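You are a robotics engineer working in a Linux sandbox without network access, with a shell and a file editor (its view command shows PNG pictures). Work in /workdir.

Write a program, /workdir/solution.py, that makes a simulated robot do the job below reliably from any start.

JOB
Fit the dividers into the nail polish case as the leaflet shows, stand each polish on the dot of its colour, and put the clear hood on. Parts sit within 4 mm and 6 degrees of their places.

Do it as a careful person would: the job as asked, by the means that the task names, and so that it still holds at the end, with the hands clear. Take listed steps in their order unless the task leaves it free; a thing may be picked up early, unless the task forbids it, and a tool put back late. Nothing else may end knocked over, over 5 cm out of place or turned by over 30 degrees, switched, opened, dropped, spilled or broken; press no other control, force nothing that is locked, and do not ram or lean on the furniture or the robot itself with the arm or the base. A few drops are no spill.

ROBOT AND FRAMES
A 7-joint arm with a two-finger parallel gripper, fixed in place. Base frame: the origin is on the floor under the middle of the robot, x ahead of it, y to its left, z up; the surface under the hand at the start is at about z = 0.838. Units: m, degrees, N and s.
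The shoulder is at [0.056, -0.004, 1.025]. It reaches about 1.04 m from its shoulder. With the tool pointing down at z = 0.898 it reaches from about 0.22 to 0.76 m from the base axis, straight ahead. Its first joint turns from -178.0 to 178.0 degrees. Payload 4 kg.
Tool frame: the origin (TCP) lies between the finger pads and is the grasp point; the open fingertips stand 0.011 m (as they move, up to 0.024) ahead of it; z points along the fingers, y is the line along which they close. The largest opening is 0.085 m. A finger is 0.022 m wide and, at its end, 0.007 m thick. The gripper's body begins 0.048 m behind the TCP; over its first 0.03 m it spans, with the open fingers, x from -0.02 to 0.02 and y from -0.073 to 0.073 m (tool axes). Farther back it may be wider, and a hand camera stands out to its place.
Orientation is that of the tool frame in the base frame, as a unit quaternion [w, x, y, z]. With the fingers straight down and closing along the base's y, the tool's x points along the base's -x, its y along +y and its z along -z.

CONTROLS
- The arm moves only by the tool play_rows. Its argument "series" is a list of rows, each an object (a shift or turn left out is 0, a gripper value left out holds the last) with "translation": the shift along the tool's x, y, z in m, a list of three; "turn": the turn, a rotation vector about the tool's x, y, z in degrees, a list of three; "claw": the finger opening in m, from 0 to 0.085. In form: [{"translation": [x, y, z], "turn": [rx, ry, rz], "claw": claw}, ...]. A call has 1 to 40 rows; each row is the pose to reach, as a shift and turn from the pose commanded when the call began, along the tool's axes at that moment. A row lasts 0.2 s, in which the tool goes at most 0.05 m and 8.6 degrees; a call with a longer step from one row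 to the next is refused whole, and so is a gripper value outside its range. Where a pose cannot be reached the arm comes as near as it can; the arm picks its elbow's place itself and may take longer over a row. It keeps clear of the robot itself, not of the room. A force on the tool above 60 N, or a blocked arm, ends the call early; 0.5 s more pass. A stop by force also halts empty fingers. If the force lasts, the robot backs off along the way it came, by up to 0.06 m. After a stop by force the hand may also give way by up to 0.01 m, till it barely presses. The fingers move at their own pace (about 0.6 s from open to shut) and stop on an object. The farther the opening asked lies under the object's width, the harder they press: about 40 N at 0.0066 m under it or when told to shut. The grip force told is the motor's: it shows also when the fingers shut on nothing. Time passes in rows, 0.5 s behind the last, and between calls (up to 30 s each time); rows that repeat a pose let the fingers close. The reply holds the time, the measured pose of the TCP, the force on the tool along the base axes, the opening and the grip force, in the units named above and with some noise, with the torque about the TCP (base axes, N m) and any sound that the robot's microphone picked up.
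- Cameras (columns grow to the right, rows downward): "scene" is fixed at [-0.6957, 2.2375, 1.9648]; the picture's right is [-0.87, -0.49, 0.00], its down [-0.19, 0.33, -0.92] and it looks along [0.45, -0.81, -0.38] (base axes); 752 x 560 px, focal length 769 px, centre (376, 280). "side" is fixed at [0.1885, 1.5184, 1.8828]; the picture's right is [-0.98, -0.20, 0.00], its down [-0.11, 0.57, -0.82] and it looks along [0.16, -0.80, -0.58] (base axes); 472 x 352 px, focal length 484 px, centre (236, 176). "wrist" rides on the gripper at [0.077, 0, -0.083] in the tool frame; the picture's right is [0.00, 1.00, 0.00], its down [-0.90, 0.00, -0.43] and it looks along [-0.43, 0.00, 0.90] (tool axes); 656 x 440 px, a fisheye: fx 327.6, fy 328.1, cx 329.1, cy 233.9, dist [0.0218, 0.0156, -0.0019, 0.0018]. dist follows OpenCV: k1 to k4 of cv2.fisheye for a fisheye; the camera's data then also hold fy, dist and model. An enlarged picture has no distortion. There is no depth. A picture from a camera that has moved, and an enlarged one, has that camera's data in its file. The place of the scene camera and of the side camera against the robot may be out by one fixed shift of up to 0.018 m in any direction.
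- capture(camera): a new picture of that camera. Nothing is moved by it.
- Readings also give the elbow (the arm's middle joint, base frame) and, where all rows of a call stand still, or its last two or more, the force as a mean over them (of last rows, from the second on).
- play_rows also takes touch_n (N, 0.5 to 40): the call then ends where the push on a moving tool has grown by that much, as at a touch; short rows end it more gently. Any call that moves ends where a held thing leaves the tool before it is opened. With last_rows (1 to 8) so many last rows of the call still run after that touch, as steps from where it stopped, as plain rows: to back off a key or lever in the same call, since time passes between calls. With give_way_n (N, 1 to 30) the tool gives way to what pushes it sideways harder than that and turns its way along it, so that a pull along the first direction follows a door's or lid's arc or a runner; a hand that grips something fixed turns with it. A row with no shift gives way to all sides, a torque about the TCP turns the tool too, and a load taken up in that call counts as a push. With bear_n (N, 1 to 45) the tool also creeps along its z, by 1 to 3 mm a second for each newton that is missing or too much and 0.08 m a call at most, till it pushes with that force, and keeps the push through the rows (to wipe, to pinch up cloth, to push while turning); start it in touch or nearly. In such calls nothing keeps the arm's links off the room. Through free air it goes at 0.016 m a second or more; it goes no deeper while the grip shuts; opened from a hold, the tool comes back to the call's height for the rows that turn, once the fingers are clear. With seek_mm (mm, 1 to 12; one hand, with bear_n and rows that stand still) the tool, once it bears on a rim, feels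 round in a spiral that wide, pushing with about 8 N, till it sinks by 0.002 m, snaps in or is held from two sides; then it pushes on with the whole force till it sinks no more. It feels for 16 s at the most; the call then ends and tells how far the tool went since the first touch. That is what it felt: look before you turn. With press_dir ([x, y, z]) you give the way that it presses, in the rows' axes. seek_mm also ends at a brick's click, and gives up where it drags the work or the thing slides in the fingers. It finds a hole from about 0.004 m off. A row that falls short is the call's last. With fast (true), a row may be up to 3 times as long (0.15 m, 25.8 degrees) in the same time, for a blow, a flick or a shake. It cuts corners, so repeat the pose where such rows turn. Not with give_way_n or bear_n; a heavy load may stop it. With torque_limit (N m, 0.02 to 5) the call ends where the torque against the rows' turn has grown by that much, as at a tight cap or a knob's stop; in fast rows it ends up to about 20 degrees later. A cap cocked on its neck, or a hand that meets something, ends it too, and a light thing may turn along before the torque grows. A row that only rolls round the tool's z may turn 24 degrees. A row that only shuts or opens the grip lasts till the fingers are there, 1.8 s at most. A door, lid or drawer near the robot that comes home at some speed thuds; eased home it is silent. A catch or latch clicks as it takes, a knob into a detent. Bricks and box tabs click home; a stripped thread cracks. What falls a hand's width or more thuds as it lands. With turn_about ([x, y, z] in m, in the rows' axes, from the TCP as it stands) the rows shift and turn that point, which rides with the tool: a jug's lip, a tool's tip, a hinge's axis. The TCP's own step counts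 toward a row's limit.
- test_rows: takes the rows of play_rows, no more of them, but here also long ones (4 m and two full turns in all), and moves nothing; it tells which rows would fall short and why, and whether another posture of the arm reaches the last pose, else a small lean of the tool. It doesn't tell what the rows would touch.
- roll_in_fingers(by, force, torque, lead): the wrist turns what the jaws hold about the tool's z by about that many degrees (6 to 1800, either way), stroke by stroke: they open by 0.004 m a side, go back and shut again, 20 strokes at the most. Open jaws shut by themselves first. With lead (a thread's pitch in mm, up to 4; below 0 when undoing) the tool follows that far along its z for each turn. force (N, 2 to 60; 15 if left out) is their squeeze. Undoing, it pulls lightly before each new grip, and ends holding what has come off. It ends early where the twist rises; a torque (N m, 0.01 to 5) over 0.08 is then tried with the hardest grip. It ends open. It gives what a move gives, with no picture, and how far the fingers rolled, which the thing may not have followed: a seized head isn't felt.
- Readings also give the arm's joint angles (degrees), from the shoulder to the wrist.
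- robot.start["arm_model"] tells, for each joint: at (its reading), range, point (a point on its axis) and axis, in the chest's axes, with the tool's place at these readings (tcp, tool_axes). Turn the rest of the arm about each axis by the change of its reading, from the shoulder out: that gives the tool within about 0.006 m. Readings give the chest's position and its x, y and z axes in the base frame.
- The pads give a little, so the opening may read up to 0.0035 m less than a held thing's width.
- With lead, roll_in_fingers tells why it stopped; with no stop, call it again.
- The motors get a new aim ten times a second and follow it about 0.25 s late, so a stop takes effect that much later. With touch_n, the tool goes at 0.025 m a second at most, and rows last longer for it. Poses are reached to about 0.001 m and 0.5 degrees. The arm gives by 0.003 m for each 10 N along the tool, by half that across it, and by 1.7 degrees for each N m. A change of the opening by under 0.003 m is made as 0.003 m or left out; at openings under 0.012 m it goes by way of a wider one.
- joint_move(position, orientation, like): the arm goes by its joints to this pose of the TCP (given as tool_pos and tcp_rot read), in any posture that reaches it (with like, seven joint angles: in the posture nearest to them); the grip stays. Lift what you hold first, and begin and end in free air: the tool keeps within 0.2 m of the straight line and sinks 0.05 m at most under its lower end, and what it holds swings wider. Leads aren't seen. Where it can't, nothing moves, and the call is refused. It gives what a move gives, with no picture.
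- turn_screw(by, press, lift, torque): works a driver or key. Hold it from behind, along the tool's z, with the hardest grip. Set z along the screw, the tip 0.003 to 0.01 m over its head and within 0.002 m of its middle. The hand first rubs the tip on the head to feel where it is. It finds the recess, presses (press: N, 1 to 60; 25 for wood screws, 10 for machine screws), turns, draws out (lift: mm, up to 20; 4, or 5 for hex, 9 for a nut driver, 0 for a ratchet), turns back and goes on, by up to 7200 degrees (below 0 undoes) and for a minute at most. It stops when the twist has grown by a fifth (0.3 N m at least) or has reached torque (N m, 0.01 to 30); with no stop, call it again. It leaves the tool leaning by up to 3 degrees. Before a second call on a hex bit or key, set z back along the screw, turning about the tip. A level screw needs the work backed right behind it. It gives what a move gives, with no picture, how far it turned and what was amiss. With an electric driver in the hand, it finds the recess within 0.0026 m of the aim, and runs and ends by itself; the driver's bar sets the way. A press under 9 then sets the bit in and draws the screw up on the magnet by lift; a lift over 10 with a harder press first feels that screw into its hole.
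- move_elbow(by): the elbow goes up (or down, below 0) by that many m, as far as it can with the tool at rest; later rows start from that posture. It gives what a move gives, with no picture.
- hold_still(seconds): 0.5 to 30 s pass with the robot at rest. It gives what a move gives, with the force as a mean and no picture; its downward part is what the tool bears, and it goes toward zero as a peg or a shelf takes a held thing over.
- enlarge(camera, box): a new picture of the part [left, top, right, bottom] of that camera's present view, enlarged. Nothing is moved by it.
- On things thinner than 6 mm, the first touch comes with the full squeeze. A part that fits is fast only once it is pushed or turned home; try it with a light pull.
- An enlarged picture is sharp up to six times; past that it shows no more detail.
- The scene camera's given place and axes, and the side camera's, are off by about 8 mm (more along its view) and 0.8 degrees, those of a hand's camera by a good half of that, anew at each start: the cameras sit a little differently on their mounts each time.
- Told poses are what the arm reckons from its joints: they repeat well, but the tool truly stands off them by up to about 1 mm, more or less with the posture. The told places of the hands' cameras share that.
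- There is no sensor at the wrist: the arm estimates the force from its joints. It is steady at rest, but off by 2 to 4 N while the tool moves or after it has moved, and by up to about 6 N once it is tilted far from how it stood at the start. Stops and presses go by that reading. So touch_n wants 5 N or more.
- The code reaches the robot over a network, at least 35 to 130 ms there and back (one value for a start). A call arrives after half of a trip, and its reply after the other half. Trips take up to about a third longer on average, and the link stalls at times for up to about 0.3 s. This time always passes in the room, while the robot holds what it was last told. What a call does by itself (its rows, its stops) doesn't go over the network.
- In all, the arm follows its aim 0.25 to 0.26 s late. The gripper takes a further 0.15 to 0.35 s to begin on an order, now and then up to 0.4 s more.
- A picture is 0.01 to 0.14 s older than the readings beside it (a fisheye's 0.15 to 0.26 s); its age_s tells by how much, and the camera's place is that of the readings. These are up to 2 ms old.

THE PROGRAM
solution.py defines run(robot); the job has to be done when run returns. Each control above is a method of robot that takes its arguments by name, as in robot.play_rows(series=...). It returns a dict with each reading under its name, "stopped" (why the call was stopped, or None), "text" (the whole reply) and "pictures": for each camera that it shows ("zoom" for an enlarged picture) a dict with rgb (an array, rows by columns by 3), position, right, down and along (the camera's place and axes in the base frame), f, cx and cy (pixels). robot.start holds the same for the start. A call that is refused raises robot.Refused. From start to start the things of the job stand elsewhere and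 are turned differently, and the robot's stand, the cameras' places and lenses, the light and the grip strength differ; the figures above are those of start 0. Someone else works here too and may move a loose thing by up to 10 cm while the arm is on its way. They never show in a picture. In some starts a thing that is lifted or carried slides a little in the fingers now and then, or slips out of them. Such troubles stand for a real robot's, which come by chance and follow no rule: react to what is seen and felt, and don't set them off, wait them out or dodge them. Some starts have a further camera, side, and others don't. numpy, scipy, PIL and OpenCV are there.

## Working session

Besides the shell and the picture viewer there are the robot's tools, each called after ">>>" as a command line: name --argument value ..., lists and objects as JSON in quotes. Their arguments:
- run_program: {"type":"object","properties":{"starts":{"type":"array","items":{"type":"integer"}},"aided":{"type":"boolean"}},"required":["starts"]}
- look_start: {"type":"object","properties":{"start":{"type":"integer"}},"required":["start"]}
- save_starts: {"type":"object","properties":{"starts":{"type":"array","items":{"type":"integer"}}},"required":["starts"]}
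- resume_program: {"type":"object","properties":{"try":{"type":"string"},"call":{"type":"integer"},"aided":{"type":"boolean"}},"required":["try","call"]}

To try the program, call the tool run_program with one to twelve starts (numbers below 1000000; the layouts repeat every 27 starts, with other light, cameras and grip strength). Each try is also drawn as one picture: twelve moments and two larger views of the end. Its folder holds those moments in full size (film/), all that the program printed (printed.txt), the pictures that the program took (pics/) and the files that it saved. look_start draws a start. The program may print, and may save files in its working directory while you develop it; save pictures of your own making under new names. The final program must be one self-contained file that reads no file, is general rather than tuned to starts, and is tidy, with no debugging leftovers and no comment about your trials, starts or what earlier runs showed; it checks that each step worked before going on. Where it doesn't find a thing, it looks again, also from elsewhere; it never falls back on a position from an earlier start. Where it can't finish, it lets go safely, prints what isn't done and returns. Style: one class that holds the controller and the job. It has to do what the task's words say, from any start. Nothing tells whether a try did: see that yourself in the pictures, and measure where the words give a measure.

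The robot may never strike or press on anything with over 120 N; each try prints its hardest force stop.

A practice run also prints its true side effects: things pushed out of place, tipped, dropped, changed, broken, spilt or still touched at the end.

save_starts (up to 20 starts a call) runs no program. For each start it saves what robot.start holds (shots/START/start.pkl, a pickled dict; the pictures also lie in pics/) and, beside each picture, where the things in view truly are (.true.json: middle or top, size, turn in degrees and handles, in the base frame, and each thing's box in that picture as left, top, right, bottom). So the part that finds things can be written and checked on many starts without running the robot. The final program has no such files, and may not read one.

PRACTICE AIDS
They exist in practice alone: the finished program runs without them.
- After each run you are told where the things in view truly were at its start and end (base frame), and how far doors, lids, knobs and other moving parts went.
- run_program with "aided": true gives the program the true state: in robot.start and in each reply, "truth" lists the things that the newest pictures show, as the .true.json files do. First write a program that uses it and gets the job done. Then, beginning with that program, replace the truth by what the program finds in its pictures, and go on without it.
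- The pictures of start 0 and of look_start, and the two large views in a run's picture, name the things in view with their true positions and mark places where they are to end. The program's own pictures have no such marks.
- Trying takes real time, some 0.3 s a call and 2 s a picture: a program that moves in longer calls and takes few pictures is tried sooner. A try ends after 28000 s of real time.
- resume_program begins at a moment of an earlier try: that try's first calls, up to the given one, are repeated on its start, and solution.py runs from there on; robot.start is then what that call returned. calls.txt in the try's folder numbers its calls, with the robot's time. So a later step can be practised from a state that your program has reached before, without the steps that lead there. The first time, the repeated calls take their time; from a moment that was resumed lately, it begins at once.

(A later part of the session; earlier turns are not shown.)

>>> run_program --starts '[3,5,6,10,15,22,23,25,24,8]'

```text
start 3: the program ran to its end; ended at 87 s after 53 calls; force stops 0; side effects: none; picture: runs/013_start3/film.png
truly, at the start (base frame, m): nail polish case middle [0.367, 0.434, 0.861], turned -43.0 degrees; long grey divider middle [0.437, 0.309, 0.863], turned 50.0 degrees; short brown divider middle [0.496, 0.261, 0.863], turned 50.0 degrees; long grey divider middle [0.466, 0.285, 0.863], turned 50.0 degrees; short brown divider middle [0.525, 0.237, 0.863], turned 50.0 degrees; blue nail polish middle [0.068, 0.683, 0.882], turned 59.0 degrees; yellow nail polish middle [0.153, 0.494, 0.852], turned 137.0 degrees; pink nail polish middle [0.129, 0.76, 0.882], turned 47.0 degrees; teal nail polish middle [0.355, 0.598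, 0.882], turned 67.0 degrees; red nail polish middle [0.26, 0.496, 0.882], turned 137.0 degrees; white nail polish middle [0.202, 0.641, 0.882], turned 35.0 degrees; purple nail polish middle [0.151, 0.703, 0.882], turned 165.0 degrees; orange nail polish middle [0.235, 0.688, 0.882], turned 56.0 degrees; green nail polish middle [0.312, 0.637, 0.882], turned 6.0 degrees; clear hood middle [0.602, 0.173, 0.898], turned -40.0 degrees; polish board middle [0.212, 0.644, 0.842], turned -45.0 degrees
truly, at the end (base frame, m): nail polish case middle [0.367, 0.434, 0.861], turned -43.0 degrees; long grey divider middle [0.437, 0.309, 0.863], turned 50.0 degrees; short brown divider middle [0.496, 0.261, 0.863], turned 50.0 degrees; long grey divider middle [0.466, 0.285, 0.863], turned 50.0 degrees; short brown divider middle [0.525, 0.237, 0.863], turned 50.0 degrees; blue nail polish middle [0.068, 0.683, 0.882], turned 59.0 degrees; yellow nail polish middle [0.153, 0.494, 0.852], turned 137.0 degrees; pink nail polish middle [0.129, 0.76, 0.882], turned 47.0 degrees; teal nail polish middle [0.355, 0.598, 0.882], turned 67.0 degrees; red nail polish middle [0.26, 0.496, 0.882], turned 137.0 degrees; white nail polish middle [0.202, 0.641, 0.882], turned 35.0 degrees; purple nail polish middle [0.151, 0.703, 0.882], turned 165.0 degrees; orange nail polish middle [0.235, 0.688, 0.882], turned 56.0 degrees; green nail polish middle [0.312, 0.637, 0.882], turned 6.0 degrees; clear hood middle [0.602, 0.173, 0.898], turned -40.0 degrees; steamer nozzle middle [0.138, 0.846, 1.003], turned to -0.0 degrees (shut 0.0, open 30.0)
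truly, parts that move: wax warmer dial turns from 0 (shut) to 180 (open) degrees: 0 at the start, 0 to 0 on the way, 0 at the end; straightener jaw turns from 0 (shut) to 8 (open) degrees: 8 at the start, 8 to 8 on the way, 8 at the end; steamer nozzle turns from 0 (shut) to 30 (open) degrees: -0 at the start, -0 to -0 on the way, -0 at the end; make-up mirror head turns from 0 (shut) to 25 (open) degrees: 0 at the start, 0 to 0 on the way, 0 at the end

start 5: the program ran to its end; ended at 87 s after 53 calls; force stops 0; side effects: none; picture: runs/013_start5/film.png
truly, at the start (base frame, m): nail polish case middle [0.55, 0.05, 0.861], turned -90.0 degrees; long grey divider middle [0.505, -0.096, 0.863], turned 11.0 degrees; short brown divider middle [0.519, -0.17, 0.863], turned 11.0 degrees; long grey divider middle [0.512, -0.133, 0.863], turned 11.0 degrees; short brown divider middle [0.526, -0.208, 0.863], turned 11.0 degrees; blue nail polish middle [0.422, 0.44, 0.852], turned 90.0 degrees; yellow nail polish middle [0.405, 0.374, 0.852], turned -89.0 degrees; pink nail polish middle [0.628, 0.448, 0.882], turned -125.0 degrees; teal nail polish middle [0.628, 0.38, 0.882], turned -166.0 degrees; red nail polish middle [0.507, 0.229, 0.882], turned -19.0 degrees; white nail polish middle [0.591, 0.165, 0.882], turned 119.0 degrees; purple nail polish middle [0.515, 0.315, 0.882], turned 55.0 degrees; orange nail polish middle [0.629, 0.232, 0.882], turned 126.0 degrees; green nail polish middle [0.612, 0.321, 0.882], turned -18.0 degrees; clear hood middle [0.544, -0.306, 0.898], turned -79.0 degrees; divider board middle [0.53, -0.229, 0.848], turned -79.0 degrees
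truly, at the end (base frame, m): nail polish case middle [0.55, 0.05, 0.861], turned -90.0 degrees; long grey divider middle [0.505, -0.096, 0.863], turned 11.0 degrees; short brown divider middle [0.519, -0.17, 0.863], turned 11.0 degrees; long grey divider middle [0.512, -0.133, 0.863], turned 11.0 degrees; short brown divider middle [0.526, -0.208, 0.863], turned 11.0 degrees; blue nail polish middle [0.422, 0.44, 0.852], turned 90.0 degrees; yellow nail polish middle [0.405, 0.374, 0.852], turned -89.0 degrees; pink nail polish middle [0.628, 0.448, 0.882], turned -125.0 degrees; teal nail polish middle [0.628, 0.38, 0.882], turned -166.0 degrees; red nail polish middle [0.507, 0.229, 0.882], turned -19.0 degrees; white nail polish middle [0.591, 0.165, 0.882], turned 119.0 degrees; purple nail polish middle [0.515, 0.315, 0.882], turned 55.0 degrees; orange nail polish middle [0.629, 0.232, 0.882], turned 126.0 degrees; green nail polish middle [0.612, 0.321, 0.882], turned -18.0 degrees; clear hood middle [0.544, -0.306, 0.898], turned -79.0 degrees; steamer nozzle middle [0.646, 0.5, 1.003], turned to -0.0 degrees (shut 0.0, open 30.0)
truly, parts that move: wax warmer dial turns from 0 (shut) to 180 (open) degrees: 0 at the start, 0 to 0 on the way, 0 at the end; straightener jaw turns from 0 (shut) to 8 (open) degrees: 8 at the start, 8 to 8 on the way, 8 at the end; steamer nozzle turns from 0 (shut) to 30 (open) degrees: -0 at the start, -0 to -0 on the way, -0 at the end; make-up mirror head turns from 0 (shut) to 25 (open) degrees: 0 at the start, 0 to 0 on the way, 0 at the end

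start 6: the program did not end by itself; ended at 48 s after 29 calls; force stops 0; side effects: none; picture: runs/013_start6/film.png
truly, at the start (base frame, m): nail polish case middle [0.467, 0.401, 0.861], turned -45.0 degrees; long grey divider middle [0.548, 0.279, 0.863], turned 48.0 degrees; short brown divider middle [0.604, 0.228, 0.863], turned 48.0 degrees; long grey divider middle [0.576, 0.254, 0.863], turned 48.0 degrees; short brown divider middle [0.632, 0.202, 0.863], turned 48.0 degrees; blue nail polish middle [0.338, 0.676, 0.882], turned 118.0 degrees; yellow nail polish middle [0.372, 0.478, 0.882], turned 109.0 degrees; pink nail polish middle [0.253, 0.744, 0.882], turned 112.0 degrees; teal nail polish middle [0.199, 0.633, 0.882], turned 107.0 degrees; red nail polish middle [0.346, 0.551, 0.882], turned -138.0 degrees; white nail polish middle [0.228, 0.583, 0.882], turned -146.0 degrees; purple nail polish middle [0.293, 0.635, 0.882], turned -94.0 degrees; orange nail polish middle [0.432, 0.562, 0.882], turned -111.0 degrees; green nail polish middle [0.378, 0.641, 0.882], turned 41.0 degrees; clear hood middle [0.706, 0.135, 0.898], turned -42.0 degrees
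truly, at the end (base frame, m): nail polish case middle [0.467, 0.401, 0.861], turned -45.0 degrees; long grey divider middle [0.548, 0.279, 0.863], turned 48.0 degrees; short brown divider middle [0.604, 0.228, 0.863], turned 48.0 degrees; long grey divider middle [0.576, 0.254, 0.863], turned 48.0 degrees; short brown divider middle [0.632, 0.202, 0.863], turned 48.0 degrees; blue nail polish middle [0.338, 0.676, 0.882], turned 118.0 degrees; yellow nail polish middle [0.372, 0.478, 0.882], turned 109.0 degrees; pink nail polish middle [0.253, 0.744, 0.882], turned 112.0 degrees; teal nail polish middle [0.199, 0.633, 0.882], turned 107.0 degrees; red nail polish middle [0.346, 0.551, 0.882], turned -138.0 degrees; white nail polish middle [0.228, 0.583, 0.882], turned -146.0 degrees; purple nail polish middle [0.293, 0.635, 0.882], turned -94.0 degrees; orange nail polish middle [0.432, 0.562, 0.882], turned -111.0 degrees; green nail polish middle [0.378, 0.641, 0.882], turned 41.0 degrees; clear hood middle [0.706, 0.135, 0.898], turned -42.0 degrees; steamer nozzle middle [0.245, 0.81, 1.003], turned to -0.0 degrees (shut 0.0, open 30.0)
truly, parts that move: wax warmer dial turns from 0 (shut) to 180 (open) degrees: 0 at the start, 0 to 0 on the way, 0 at the end; straightener jaw turns from 0 (shut) to 8 (open) degrees: 8 at the start, 8 to 8 on the way, 8 at the end; steamer nozzle turns from 0 (shut) to 30 (open) degrees: -0 at the start, -0 to -0 on the way, -0 at the end

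start 10: the program ran to its end; ended at 88 s after 56 calls; force stops 0; side effects: none; picture: runs/013_start10/film.png
truly, at the start (base frame, m): nail polish case middle [0.459, 0.389, 0.861], turned -45.0 degrees; long grey divider middle [0.564, 0.276, 0.863], turned 32.0 degrees; short brown divider middle [0.604, 0.211, 0.863], turned 32.0 degrees; long grey divider middle [0.584, 0.244, 0.863], turned 32.0 degrees; short brown divider middle [0.624, 0.179, 0.863], turned 32.0 degrees; blue nail polish middle [0.316, 0.637, 0.882], turned -54.0 degrees; yellow nail polish middle [0.215, 0.545, 0.882], turned -134.0 degrees; pink nail polish middle [0.226, 0.719, 0.882], turned -16.0 degrees; teal nail polish middle [0.391, 0.554, 0.882], turned 77.0 degrees; red nail polish middle [0.351, 0.439, 0.882], turned 75.0 degrees; white nail polish middle [0.277, 0.526, 0.882], turned 102.0 degrees; purple nail polish middle [0.262, 0.6, 0.882], turned 18.0 degrees; orange nail polish middle [0.371, 0.492, 0.882], turned -45.0 degrees; green nail polish middle [0.322, 0.559, 0.882], turned 142.0 degrees; clear hood middle [0.677, 0.094, 0.898], turned -58.0 degrees; divider board middle [0.636, 0.16, 0.848], turned -58.0 degrees
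truly, at the end (base frame, m): nail polish case middle [0.459, 0.389, 0.861], turned -45.0 degrees; long grey divider middle [0.564, 0.276, 0.863], turned 32.0 degrees; short brown divider middle [0.604, 0.211, 0.863], turned 32.0 degrees; long grey divider middle [0.584, 0.244, 0.863], turned 32.0 degrees; short brown divider middle [0.624, 0.179, 0.863], turned 32.0 degrees; blue nail polish middle [0.316, 0.637, 0.882], turned -54.0 degrees; yellow nail polish middle [0.215, 0.545, 0.882], turned -134.0 degrees; pink nail polish middle [0.226, 0.719, 0.882], turned -16.0 degrees; teal nail polish middle [0.391, 0.554, 0.882], turned 77.0 degrees; red nail polish middle [0.351, 0.439, 0.882], turned 75.0 degrees; white nail polish middle [0.277, 0.526, 0.882], turned 102.0 degrees; purple nail polish middle [0.262, 0.6, 0.882], turned 18.0 degrees; orange nail polish middle [0.371, 0.492, 0.882], turned -45.0 degrees; green nail polish middle [0.322, 0.559, 0.882], turned 142.0 degrees; clear hood middle [0.677, 0.094, 0.898], turned -58.0 degrees; steamer nozzle middle [0.209, 0.775, 1.003], turned to -0.0 degrees (shut 0.0, open 30.0)
truly, parts that move: wax warmer dial turns from 0 (shut) to 180 (open) degrees: 0 at the start, 0 to 0 on the way, 0 at the end; straightener jaw turns from 0 (shut) to 8 (open) degrees: 8 at the start, 8 to 8 on the way, 8 at the end; steamer nozzle turns from 0 (shut) to 30 (open) degrees: -0 at the start, -0 to -0 on the way, -0 at the end; make-up mirror head turns from 0 (shut) to 25 (open) degrees: 0 at the start, 0 to 0 on the way, 0 at the end

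start 15: the program ran to its end; ended at 80 s after 52 calls; force stops 0; side effects: none; picture: runs/013_start15/film.png
truly, at the start (base frame, m): nail polish case middle [0.55, 0.0, 0.861], turned -90.0 degrees; long grey divider middle [0.532, -0.15, 0.863], turned 1.0 degrees; short brown divider middle [0.533, -0.226, 0.863], turned 1.0 degrees; long grey divider middle [0.533, -0.188, 0.863], turned 1.0 degrees; short brown divider middle [0.534, -0.264, 0.863], turned 1.0 degrees; blue nail polish middle [0.404, 0.303, 0.852], turned -91.0 degrees; yellow nail polish middle [0.402, 0.153, 0.852], turned 90.0 degrees; pink nail polish middle [0.566, 0.128, 0.882], turned -110.0 degrees; teal nail polish middle [0.632, 0.138, 0.882], turned 51.0 degrees; red nail polish middle [0.568, 0.193, 0.882], turned -154.0 degrees; white nail polish middle [0.546, 0.272, 0.882], turned 72.0 degrees; purple nail polish middle [0.614, 0.378, 0.882], turned -167.0 degrees; orange nail polish middle [0.54, 0.368, 0.882], turned -92.0 degrees; green nail polish middle [0.626, 0.298, 0.882], turned 173.0 degrees; clear hood middle [0.536, -0.364, 0.898], turned -89.0 degrees
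truly, at the end (base frame, m): nail polish case middle [0.55, 0.0, 0.861], turned -90.0 degrees; long grey divider middle [0.532, -0.15, 0.863], turned 1.0 degrees; short brown divider middle [0.533, -0.226, 0.863], turned 1.0 degrees; long grey divider middle [0.533, -0.188, 0.863], turned 1.0 degrees; short brown divider middle [0.534, -0.264, 0.863], turned 1.0 degrees; blue nail polish middle [0.404, 0.303, 0.852], turned -91.0 degrees; yellow nail polish middle [0.402, 0.153, 0.852], turned 90.0 degrees; pink nail polish middle [0.566, 0.128, 0.882], turned -110.0 degrees; teal nail polish middle [0.632, 0.138, 0.882], turned 51.0 degrees; red nail polish middle [0.568, 0.193, 0.882], turned -154.0 degrees; white nail polish middle [0.546, 0.272, 0.882], turned 72.0 degrees; purple nail polish middle [0.614, 0.378, 0.882], turned -167.0 degrees; orange nail polish middle [0.54, 0.368, 0.882], turned -92.0 degrees; green nail polish middle [0.626, 0.298, 0.882], turned 173.0 degrees; clear hood middle [0.536, -0.364, 0.898], turned -89.0 degrees; steamer nozzle middle [0.646, 0.45, 1.003], turned to -0.0 degrees (shut 0.0, open 30.0)
truly, parts that move: wax warmer dial turns from 0 (shut) to 180 (open) degrees: 0 at the start, 0 to 0 on the way, 0 at the end; straightener jaw turns from 0 (shut) to 8 (open) degrees: 8 at the start, 8 to 8 on the way, 8 at the end; steamer nozzle turns from 0 (shut) to 30 (open) degrees: -0 at the start, -0 to -0 on the way, -0 at the end; make-up mirror head turns from 0 (shut) to 25 (open) degrees: 0 at the start, 0 to 0 on the way, 0 at the end

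start 22: the program ran to its end; ended at 77 s after 53 calls; force stops 0; side effects: none; picture: runs/013_start22/film.png
truly, at the start (base frame, m): nail polish case middle [0.55, -0.15, 0.861], turned -90.0 degrees; long grey divider middle [0.533, -0.285, 0.863], turned 3.0 degrees; short brown divider middle [0.537, -0.361, 0.863], turned 3.0 degrees; long grey divider middle [0.535, -0.323, 0.863], turned 3.0 degrees; short brown divider middle [0.54, -0.399, 0.863], turned 3.0 degrees; blue nail polish middle [0.47, 0.101, 0.882], turned 129.0 degrees; yellow nail polish middle [0.461, 0.234, 0.882], turned -151.0 degrees; pink nail polish middle [0.542, 0.068, 0.882], turned -151.0 degrees; teal nail polish middle [0.473, 0.039, 0.882], turned -87.0 degrees; red nail polish middle [0.607, 0.016, 0.882], turned -110.0 degrees; white nail polish middle [0.516, 0.17, 0.882], turned -46.0 degrees; purple nail polish middle [0.596, 0.144, 0.882], turned 153.0 degrees; orange nail polish middle [0.551, -0.033, 0.882], turned 107.0 degrees; green nail polish middle [0.607, 0.209, 0.882], turned -166.0 degrees; clear hood middle [0.545, -0.499, 0.898], turned -87.0 degrees; divider board middle [0.541, -0.421, 0.848], turned -87.0 degrees
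truly, at the end (base frame, m): nail polish case middle [0.55, -0.15, 0.861], turned -90.0 degrees; long grey divider middle [0.533, -0.285, 0.863], turned 3.0 degrees; short brown divider middle [0.537, -0.361, 0.863], turned 3.0 degrees; long grey divider middle [0.535, -0.323, 0.863], turned 3.0 degrees; short brown divider middle [0.54, -0.399, 0.863], turned 3.0 degrees; blue nail polish middle [0.47, 0.101, 0.882], turned 129.0 degrees; yellow nail polish middle [0.461, 0.234, 0.882], turned -151.0 degrees; pink nail polish middle [0.542, 0.068, 0.882], turned -151.0 degrees; teal nail polish middle [0.473, 0.039, 0.882], turned -87.0 degrees; red nail polish middle [0.607, 0.016, 0.882], turned -110.0 degrees; white nail polish middle [0.516, 0.17, 0.882], turned -46.0 degrees; purple nail polish middle [0.596, 0.144, 0.882], turned 153.0 degrees; orange nail polish middle [0.551, -0.033, 0.882], turned 107.0 degrees; green nail polish middle [0.607, 0.209, 0.882], turned -166.0 degrees; clear hood middle [0.545, -0.499, 0.898], turned -87.0 degrees; steamer nozzle middle [0.646, 0.3, 1.003], turned to -0.0 degrees (shut 0.0, open 30.0)
truly, parts that move: steamer nozzle turns from 0 (shut) to 30 (open) degrees: -0 at the start, -0 to -0 on the way, -0 at the end; wax warmer dial turns from 0 (shut) to 180 (open) degrees: 0 at the start, 0 to 0 on the way, 0 at the end; straightener jaw turns from 0 (shut) to 8 (open) degrees: 8 at the start, 8 to 8 on the way, 8 at the end; make-up mirror head turns from 0 (shut) to 25 (open) degrees: 0 at the start, 0 to 0 on the way, 0 at the end

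start 23: the program ran to its end; ended at 86 s after 54 calls; force stops 0; side effects: none; picture: runs/013_start23/film.png
truly, at the start (base frame, m): nail polish case middle [0.516, 0.36, 0.861], turned -41.0 degrees; long grey divider middle [0.627, 0.253, 0.863], turned 44.0 degrees; short brown divider middle [0.679, 0.198, 0.863], turned 44.0 degrees; long grey divider middle [0.653, 0.226, 0.863], turned 44.0 degrees; short brown divider middle [0.705, 0.171, 0.863], turned 44.0 degrees; blue nail polish middle [0.373, 0.49, 0.882], turned 135.0 degrees; yellow nail polish middle [0.297, 0.528, 0.882], turned 166.0 degrees; pink nail polish middle [0.352, 0.656, 0.882], turned 114.0 degrees; teal nail polish middle [0.488, 0.512, 0.882], turned 111.0 degrees; red nail polish middle [0.382, 0.419, 0.882], turned 46.0 degrees; purple nail polish middle [0.444, 0.467, 0.882], turned -56.0 degrees; orange nail polish middle [0.367, 0.573, 0.882], turned -160.0 degrees; green nail polish middle [0.461, 0.562, 0.882], turned 96.0 degrees; clear hood middle [0.774, 0.098, 0.898], turned -46.0 degrees; divider board middle [0.72, 0.155, 0.848], turned -46.0 degrees; make-up sponge middle [0.821, -0.009, 0.857]
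truly, at the end (base frame, m): nail polish case middle [0.516, 0.36, 0.861], turned -41.0 degrees; long grey divider middle [0.627, 0.253, 0.863], turned 44.0 degrees; short brown divider middle [0.679, 0.198, 0.863], turned 44.0 degrees; long grey divider middle [0.653, 0.226, 0.863], turned 44.0 degrees; short brown divider middle [0.705, 0.171, 0.863], turned 44.0 degrees; blue nail polish middle [0.373, 0.49, 0.882], turned 135.0 degrees; yellow nail polish middle [0.297, 0.528, 0.882], turned 166.0 degrees; pink nail polish middle [0.352, 0.656, 0.882], turned 114.0 degrees; teal nail polish middle [0.488, 0.512, 0.882], turned 111.0 degrees; red nail polish middle [0.382, 0.419, 0.882], turned 46.0 degrees; white nail polish middle [0.267, 0.675, 0.882], turned 71.0 degrees; purple nail polish middle [0.444, 0.467, 0.882], turned -56.0 degrees; orange nail polish middle [0.367, 0.573, 0.882], turned -160.0 degrees; green nail polish middle [0.461, 0.562, 0.882], turned 96.0 degrees; clear hood middle [0.774, 0.098, 0.898], turned -46.0 degrees; steamer nozzle middle [0.28, 0.775, 1.003], turned to -0.0 degrees (shut 0.0, open 30.0)
truly, parts that move: wax warmer dial turns from 0 (shut) to 180 (open) degrees: 0 at the start, 0 to 0 on the way, 0 at the end; straightener jaw turns from 0 (shut) to 8 (open) degrees: 8 at the start, 8 to 8 on the way, 8 at the end; steamer nozzle turns from 0 (shut) to 30 (open) degrees: -0 at the start, -0 to -0 on the way, -0 at the end; make-up mirror head turns from 0 (shut) to 25 (open) degrees: 0 at the start, 0 to 0 on the way, 0 at the end

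start 25: the program ran to its end; ended at 83 s after 52 calls; force stops 0; side effects: none; picture: runs/013_start25/film.png
truly, at the start (base frame, m): nail polish case middle [0.539, -0.045, 0.861], turned -95.0 degrees; long grey divider middle [0.484, -0.19, 0.863], turned 5.0 degrees; short brown divider middle [0.491, -0.266, 0.863], turned 5.0 degrees; long grey divider middle [0.487, -0.228, 0.863], turned 5.0 degrees; short brown divider middle [0.494, -0.303, 0.863], turned 5.0 degrees; blue nail polish middle [0.469, 0.155, 0.882], turned 29.0 degrees; yellow nail polish middle [0.616, 0.198, 0.882], turned -49.0 degrees; pink nail polish middle [0.402, 0.266, 0.852], turned -96.0 degrees; teal nail polish middle [0.573, 0.35, 0.882], turned 18.0 degrees; red nail polish middle [0.485, 0.101, 0.882], turned -93.0 degrees; white nail polish middle [0.544, 0.187, 0.882], turned -96.0 degrees; purple nail polish middle [0.596, 0.268, 0.882], turned -162.0 degrees; orange nail polish middle [0.548, 0.098, 0.882], turned -93.0 degrees; green nail polish middle [0.62, 0.125, 0.882], turned 23.0 degrees; clear hood middle [0.503, -0.403, 0.898], turned -85.0 degrees; polish board middle [0.55, 0.218, 0.842], turned -93.0 degrees
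truly, at the end (base frame, m): nail polish case middle [0.539, -0.045, 0.861], turned -95.0 degrees; long grey divider middle [0.484, -0.19, 0.863], turned 5.0 degrees; short brown divider middle [0.491, -0.266, 0.863], turned 5.0 degrees; long grey divider middle [0.487, -0.228, 0.863], turned 5.0 degrees; short brown divider middle [0.494, -0.303, 0.863], turned 5.0 degrees; blue nail polish middle [0.469, 0.155, 0.882], turned 29.0 degrees; yellow nail polish middle [0.616, 0.198, 0.882], turned -49.0 degrees; pink nail polish middle [0.402, 0.266, 0.852], turned -96.0 degrees; teal nail polish middle [0.573, 0.35, 0.882], turned 18.0 degrees; red nail polish middle [0.485, 0.101, 0.882], turned -93.0 degrees; white nail polish middle [0.544, 0.187, 0.882], turned -96.0 degrees; purple nail polish middle [0.596, 0.268, 0.882], turned -162.0 degrees; orange nail polish middle [0.548, 0.098, 0.882], turned -93.0 degrees; green nail polish middle [0.62, 0.125, 0.882], turned 23.0 degrees; clear hood middle [0.503, -0.403, 0.898], turned -85.0 degrees; steamer nozzle middle [0.646, 0.4, 1.003], turned to -0.0 degrees (shut 0.0, open 30.0)
truly, parts that move: wax warmer dial turns from 0 (shut) to 180 (open) degrees: 0 at the start, 0 to 0 on the way, 0 at the end; straightener jaw turns from 0 (shut) to 8 (open) degrees: 8 at the start, 8 to 8 on the way, 8 at the end; steamer nozzle turns from 0 (shut) to 30 (open) degrees: -0 at the start, -0 to -0 on the way, -0 at the end; make-up mirror head turns from 0 (shut) to 25 (open) degrees: 0 at the start, 0 to 0 on the way, 0 at the end

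start 24: the program ran to its end; ended at 85 s after 56 calls; force stops 0; side effects: none; picture: runs/013_start24/film.png
truly, at the start (base frame, m): nail polish case middle [0.406, 0.406, 0.861], turned -43.0 degrees; long grey divider middle [0.513, 0.307, 0.863], turned 42.0 degrees; short brown divider middle [0.563, 0.25, 0.863], turned 42.0 degrees; long grey divider middle [0.538, 0.278, 0.863], turned 42.0 degrees; short brown divider middle [0.588, 0.221, 0.863], turned 42.0 degrees; blue nail polish middle [0.174, 0.811, 0.853], turned 44.0 degrees; yellow nail polish middle [0.129, 0.527, 0.852], turned 134.0 degrees; pink nail polish middle [0.225, 0.583, 0.882], turned 56.0 degrees; teal nail polish middle [0.372, 0.562, 0.882], turned -34.0 degrees; red nail polish middle [0.269, 0.475, 0.882], turned -174.0 degrees; white nail polish middle [0.247, 0.535, 0.882], turned 167.0 degrees; purple nail polish middle [0.107, 0.66, 0.882], turned -140.0 degrees; orange nail polish middle [0.341, 0.633, 0.882], turned 48.0 degrees; green nail polish middle [0.169, 0.687, 0.882], turned 134.0 degrees; clear hood middle [0.655, 0.147, 0.898], turned -48.0 degrees; divider board middle [0.603, 0.205, 0.848], turned -48.0 degrees
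truly, at the end (base frame, m): nail polish case middle [0.406, 0.406, 0.861], turned -43.0 degrees; long grey divider middle [0.513, 0.307, 0.863], turned 42.0 degrees; short brown divider middle [0.563, 0.25, 0.863], turned 42.0 degrees; long grey divider middle [0.538, 0.278, 0.863], turned 42.0 degrees; short brown divider middle [0.588, 0.221, 0.863], turned 42.0 degrees; blue nail polish middle [0.174, 0.811, 0.853], turned 44.0 degrees; yellow nail polish middle [0.129, 0.527, 0.852], turned 134.0 degrees; pink nail polish middle [0.225, 0.583, 0.882], turned 56.0 degrees; teal nail polish middle [0.372, 0.562, 0.882], turned -34.0 degrees; red nail polish middle [0.269, 0.475, 0.882], turned -174.0 degrees; white nail polish middle [0.247, 0.535, 0.882], turned 167.0 degrees; purple nail polish middle [0.107, 0.66, 0.882], turned -140.0 degrees; orange nail polish middle [0.341, 0.633, 0.882], turned 48.0 degrees; green nail polish middle [0.169, 0.687, 0.882], turned 134.0 degrees; clear hood middle [0.655, 0.147, 0.898], turned -48.0 degrees; steamer nozzle middle [0.174, 0.811, 1.003], turned to -0.0 degrees (shut 0.0, open 30.0)
truly, parts that move: wax warmer dial turns from 0 (shut) to 180 (open) degrees: -0 at the start, -0 to -0 on the way, -0 at the end; straightener jaw turns from 0 (shut) to 8 (open) degrees: 8 at the start, 8 to 8 on the way, 8 at the end; steamer nozzle turns from 0 (shut) to 30 (open) degrees: -0 at the start, -0 to -0 on the way, -0 at the end; make-up mirror head turns from 0 (shut) to 25 (open) degrees: 0 at the start, 0 to 0 on the way, 0 at the end

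start 8: the program ran to its end; ended at 79 s after 52 calls; force stops 0; side effects: none; picture: runs/013_start8/film.png
truly, at the start (base frame, m): nail polish case middle [0.584, -0.093, 0.861], turned -95.0 degrees; long grey divider middle [0.528, -0.227, 0.863], turned 4.0 degrees; short brown divider middle [0.533, -0.303, 0.863], turned 4.0 degrees; long grey divider middle [0.531, -0.265, 0.863], turned 4.0 degrees; short brown divider middle [0.536, -0.341, 0.863], turned 4.0 degrees; blue nail polish middle [0.634, 0.097, 0.882], turned -160.0 degrees; yellow nail polish middle [0.589, 0.166, 0.882], turned -91.0 degrees; pink nail polish middle [0.644, 0.196, 0.882], turned -62.0 degrees; teal nail polish middle [0.703, 0.079, 0.88], turned 174.0 degrees; red nail polish middle [0.462, 0.214, 0.852], turned 86.0 degrees; white nail polish middle [0.611, 0.259, 0.882], turned -45.0 degrees; purple nail polish middle [0.527, 0.08, 0.882], turned 11.0 degrees; orange nail polish middle [0.61, 0.035, 0.882], turned -90.0 degrees; green nail polish middle [0.464, 0.293, 0.852], turned -91.0 degrees; clear hood middle [0.542, -0.441, 0.898], turned -86.0 degrees; divider board middle [0.537, -0.363, 0.848], turned -86.0 degrees
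truly, at the end (base frame, m): nail polish case middle [0.584, -0.093, 0.861], turned -95.0 degrees; long grey divider middle [0.528, -0.227, 0.863], turned 4.0 degrees; short brown divider middle [0.533, -0.303, 0.863], turned 4.0 degrees; long grey divider middle [0.531, -0.265, 0.863], turned 4.0 degrees; short brown divider middle [0.536, -0.341, 0.863], turned 4.0 degrees; blue nail polish middle [0.634, 0.097, 0.882], turned -160.0 degrees; yellow nail polish middle [0.589, 0.166, 0.882], turned -91.0 degrees; pink nail polish middle [0.644, 0.196, 0.882], turned -62.0 degrees; teal nail polish middle [0.703, 0.079, 0.88], turned 174.0 degrees; red nail polish middle [0.462, 0.214, 0.852], turned 86.0 degrees; white nail polish middle [0.611, 0.259, 0.882], turned -45.0 degrees; purple nail polish middle [0.527, 0.08, 0.882], turned 11.0 degrees; orange nail polish middle [0.61, 0.035, 0.882], turned -90.0 degrees; green nail polish middle [0.464, 0.293, 0.852], turned -91.0 degrees; clear hood middle [0.542, -0.441, 0.898], turned -86.0 degrees; steamer nozzle middle [0.696, 0.35, 1.003], turned to -0.0 degrees (shut 0.0, open 30.0)
truly, parts that move: wax warmer dial turns from 0 (shut) to 180 (open) degrees: 0 at the start, 0 to 0 on the way, 0 at the end; straightener jaw turns from 0 (shut) to 8 (open) degrees: 8 at the start, 8 to 8 on the way, 8 at the end; steamer nozzle turns from 0 (shut) to 30 (open) degrees: -0 at the start, -0 to -0 on the way, -0 at the end; make-up mirror head turns from 0 (shut) to 25 (open) degrees: 0 at the start, 0 to 0 on the way, 0 at the end
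```

```bash
cd /workdir && cat runs/013_start6/printed.txt | tail -8; cut -c1-220 runs/013_start6/log.txt; grep -h "row\|mount" runs/013_start{3,5,8}/log.txt; df -h /workdir | tail -1; du -sh runs
```

```text
[1]    play 4 [  18.1  376.2 1180. ] err [ 0.  -0.5  0.5] 0.1 F [-1.9, -0.2, -0.4] w 0.0853 0.1 q [ 71  12 -34  71   6  99  77]  
[2]    play 13 [  18.1  376.1 1180.1] err [ 0.2 -0.2 -0.1] 0.2 F [-1.2, 0.1, -0.2] w 0.0853 0.1 q [ 74  11 -29  71   6  99   1]  
[3]    play 18 [ 436.     0.  1165.7] err [-0.3 -0.5 -0.4] 0.1 F [-0.7, -0.1, -0.4] w 0.0853 0.0 q [17 -7 15 94  2 72 -2]  
[4] case 0.0 0.2794 [390.5 313.8 850. ] yaw 45.5 tilt [-0.  0.]
[5]    play 10 [ 325.9  265.9 1165.7] err [-0.2 -0.1 -0.3] 0.1 F [-1.1, -1.2, -0.9] w 0.0853 0.1 q [35 -6 -8 93 -1 72  1]  
[6] case 45.0 1.2462 [466.8 413.5 850. ] yaw -45.3 tilt [ 0. -0.]
[7]    play 4 [ 365.9  310.9 1165.7] err [ 0.   0.2 -0.8] 0.2 F [-0.4, -0.1, -0.5] w 0.0853 0.2 q [36  2 -9 86  1 72  0]  
[8] case 1.2289 [466.7 413.4 850. ] yaw -45.4 tilt [ 0. -0.]
[9]    play 8 [ 252.1  484.9 1132. ] err [-0.6  0.1  0. ] 0.3 F [0.2, 0.3, -0.3] w 0.0853 0.0 q [ 63  16 -16  75  15  72 -34]  
[11]    play 13 [ 541.7  200.  1132. ] err [ 0.8  0.3 -0.6] 0.4 F [-0.5, 0.0, -0.9] w 0.0853 0.0 q [12 16 -7 76 -7 71 29]  
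[13]    play 16 [400.6 373.  998.2] err [0.9 0.1 0.2] 0.5 F [-0.7, -1.1, -0.3] w 0.0853 0.0 q [ 52  29   7  78  -3  74 -89]  
[15]    play 6 [ 441.5  492.4 1031.9] err [-0.1  0.5 -0.1] 0.1 F [-2.6, 0.2, -0.2] w 0.0853 0.1 q [ 60  50  10  34   2  99 -97]  
[17]    play 15 [ 333.4  426.2 1007.9] err [ 0.6 -0.   0.3] 0.4 F [-0.9, -0.2, -1.3] w 0.0853 0.0 q [ 50  19 -12  93  10  54 -20]  
[19]    play 8 [489.8 300.8 991.5] err [ 0.3 -0.3  0. ] 0.2 F [-1.3, 0.0, -1.0] w 0.0853 0.2 q [ 25  23 -11  91   2  52   9]  
[21]    play 15 [ 546.   389.5 1031.9] err [-0.5  0.2 -0.1] 0.2 F [-1.1, -0.4, 0.6] w 0.0853 0.0 q [ 26  52 -30  33  13  99  92]  
[23]    play 6 [427.4 346.7 998.2] err [ 0.4 -0.2  0.4] 0.1 F [-0.7, -0.1, -0.3] w 0.0853 0.1 q [ 26  32 -30  76  16  76  80]  
[24] mount [5.27 5.13 0.95] [-0.37  0.42  0.01] [466.8 401.8 850. ] yaw -45.2 tilt [0. 0.]
[24] row [475.6 408.9 838. ] yaw -51.0 tilt [0. 0.]
[25]    play 5 [ 427.5  346.6 1098.3] err [-0.3 -0.1  0.8] 0.1 F [-1.1, 0.5, 0.0] w 0.0853 0.0 q [ 27  30 -31  61  15  93  82]  
[26]    play 13 [ 114.2  615.9 1165.7] err [-0.1  0.4  0.2] 0.4 F [-1.2, 0.5, -1.2] w 0.0853 0.2 q [ 75  31 -22  49  14  82  -7]  
[28]    play 6 [ 194.8  508.4 1165.7] err [ 0.3  0.2 -0.2] 0.4 F [0.0, -1.5, -1.1] w 0.0853 0.1 q [ 60  16 -22  70   7  75  -5]  
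[24] mount [ 3.3  -0.28  2.13] [-0.3   0.01  0.2 ] [367. 434. 850.] yaw -43.2 tilt [0. 0.]
[24] row [374.6 440.1 838. ] yaw -51.0 tilt [0. 0.]
[39] row [375.9 441.2 838. ] yaw -51.0 tilt [0. 0.]
[53] row [368.5 435.2 838. ] yaw -51.0 tilt [0. 0.]
[22] mount [ 3.11 -1.28 -0.8 ] [ 0.06 -0.44 -0.32] [551.1  50.2 850. ] yaw -90.0 tilt [0. 0.]
[22] row [547.1  50.2 838. ] yaw -90.0 tilt [0. 0.]
[39] row [539.1  50.8 838. ] yaw -93.0 tilt [0. 0.]
[53] row [538.8  50.8 838. ] yaw -93.0 tilt [0. 0.]
[22] mount [ 4.03  4.29 -0.48] [0.25 0.23 0.01] [584.5 -93.4 849.9] yaw -94.7 tilt [0. 0.]
[22] row [574.4 -91.8 838. ] yaw -99.0 tilt [0. 0.]
[38] row [604.5 -93.4 838. ] yaw -90.0 tilt [0. 0.]
[52] row [573.5 -91.7 838. ] yaw -99.0 tilt [0. 0.]
/dev/vda        252G  3.7G   78G   5% /
1.8G	runs
```

```bash
cd /workdir && ls -la runs/013_start6 | head -20; tail -5 runs/013_start6/calls.txt; cat runs/013_start6/printed.txt; free -m; dmesg 2>/dev/null | tail -5; cat /sys/fs/cgroup/memory.events 2>/dev/null; cat /sys/fs/cgroup/memory.max 2>/dev/null
```

```text
total 10492
drwxr-xr-x  4 agent agent    4096 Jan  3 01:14 .
drwxr-xr-x 51 agent agent    4096 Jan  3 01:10 ..
-rw-r--r--  1 agent agent     575 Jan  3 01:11 cal.pk
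-rw-r--r--  1 agent agent     542 Jan  1  1970 calls.txt
drwxr-xr-x  2 agent agent    4096 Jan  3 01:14 film
-rw-r--r--  1 agent agent 1634193 Jan  1  1970 film.png
-rw-r--r--  1 agent agent    2381 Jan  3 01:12 log.txt
drwxr-xr-x  2 agent agent    4096 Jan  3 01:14 pics
-rw-r--r--  1 agent agent       0 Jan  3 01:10 printed.txt
-rw-r--r--  1 agent agent 9017958 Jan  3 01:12 rec.pk
-rw-r--r--  1 agent agent   59370 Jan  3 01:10 solution.py
25 43.1 s play_rows
26 46.2 s play_rows
27 46.3 s capture
28 48.1 s play_rows
29 48.1 s capture
               total        used        free      shared  buff/cache   available
Mem:            3984         368        3389          13         447        3616
Swap:              0           0           0
```

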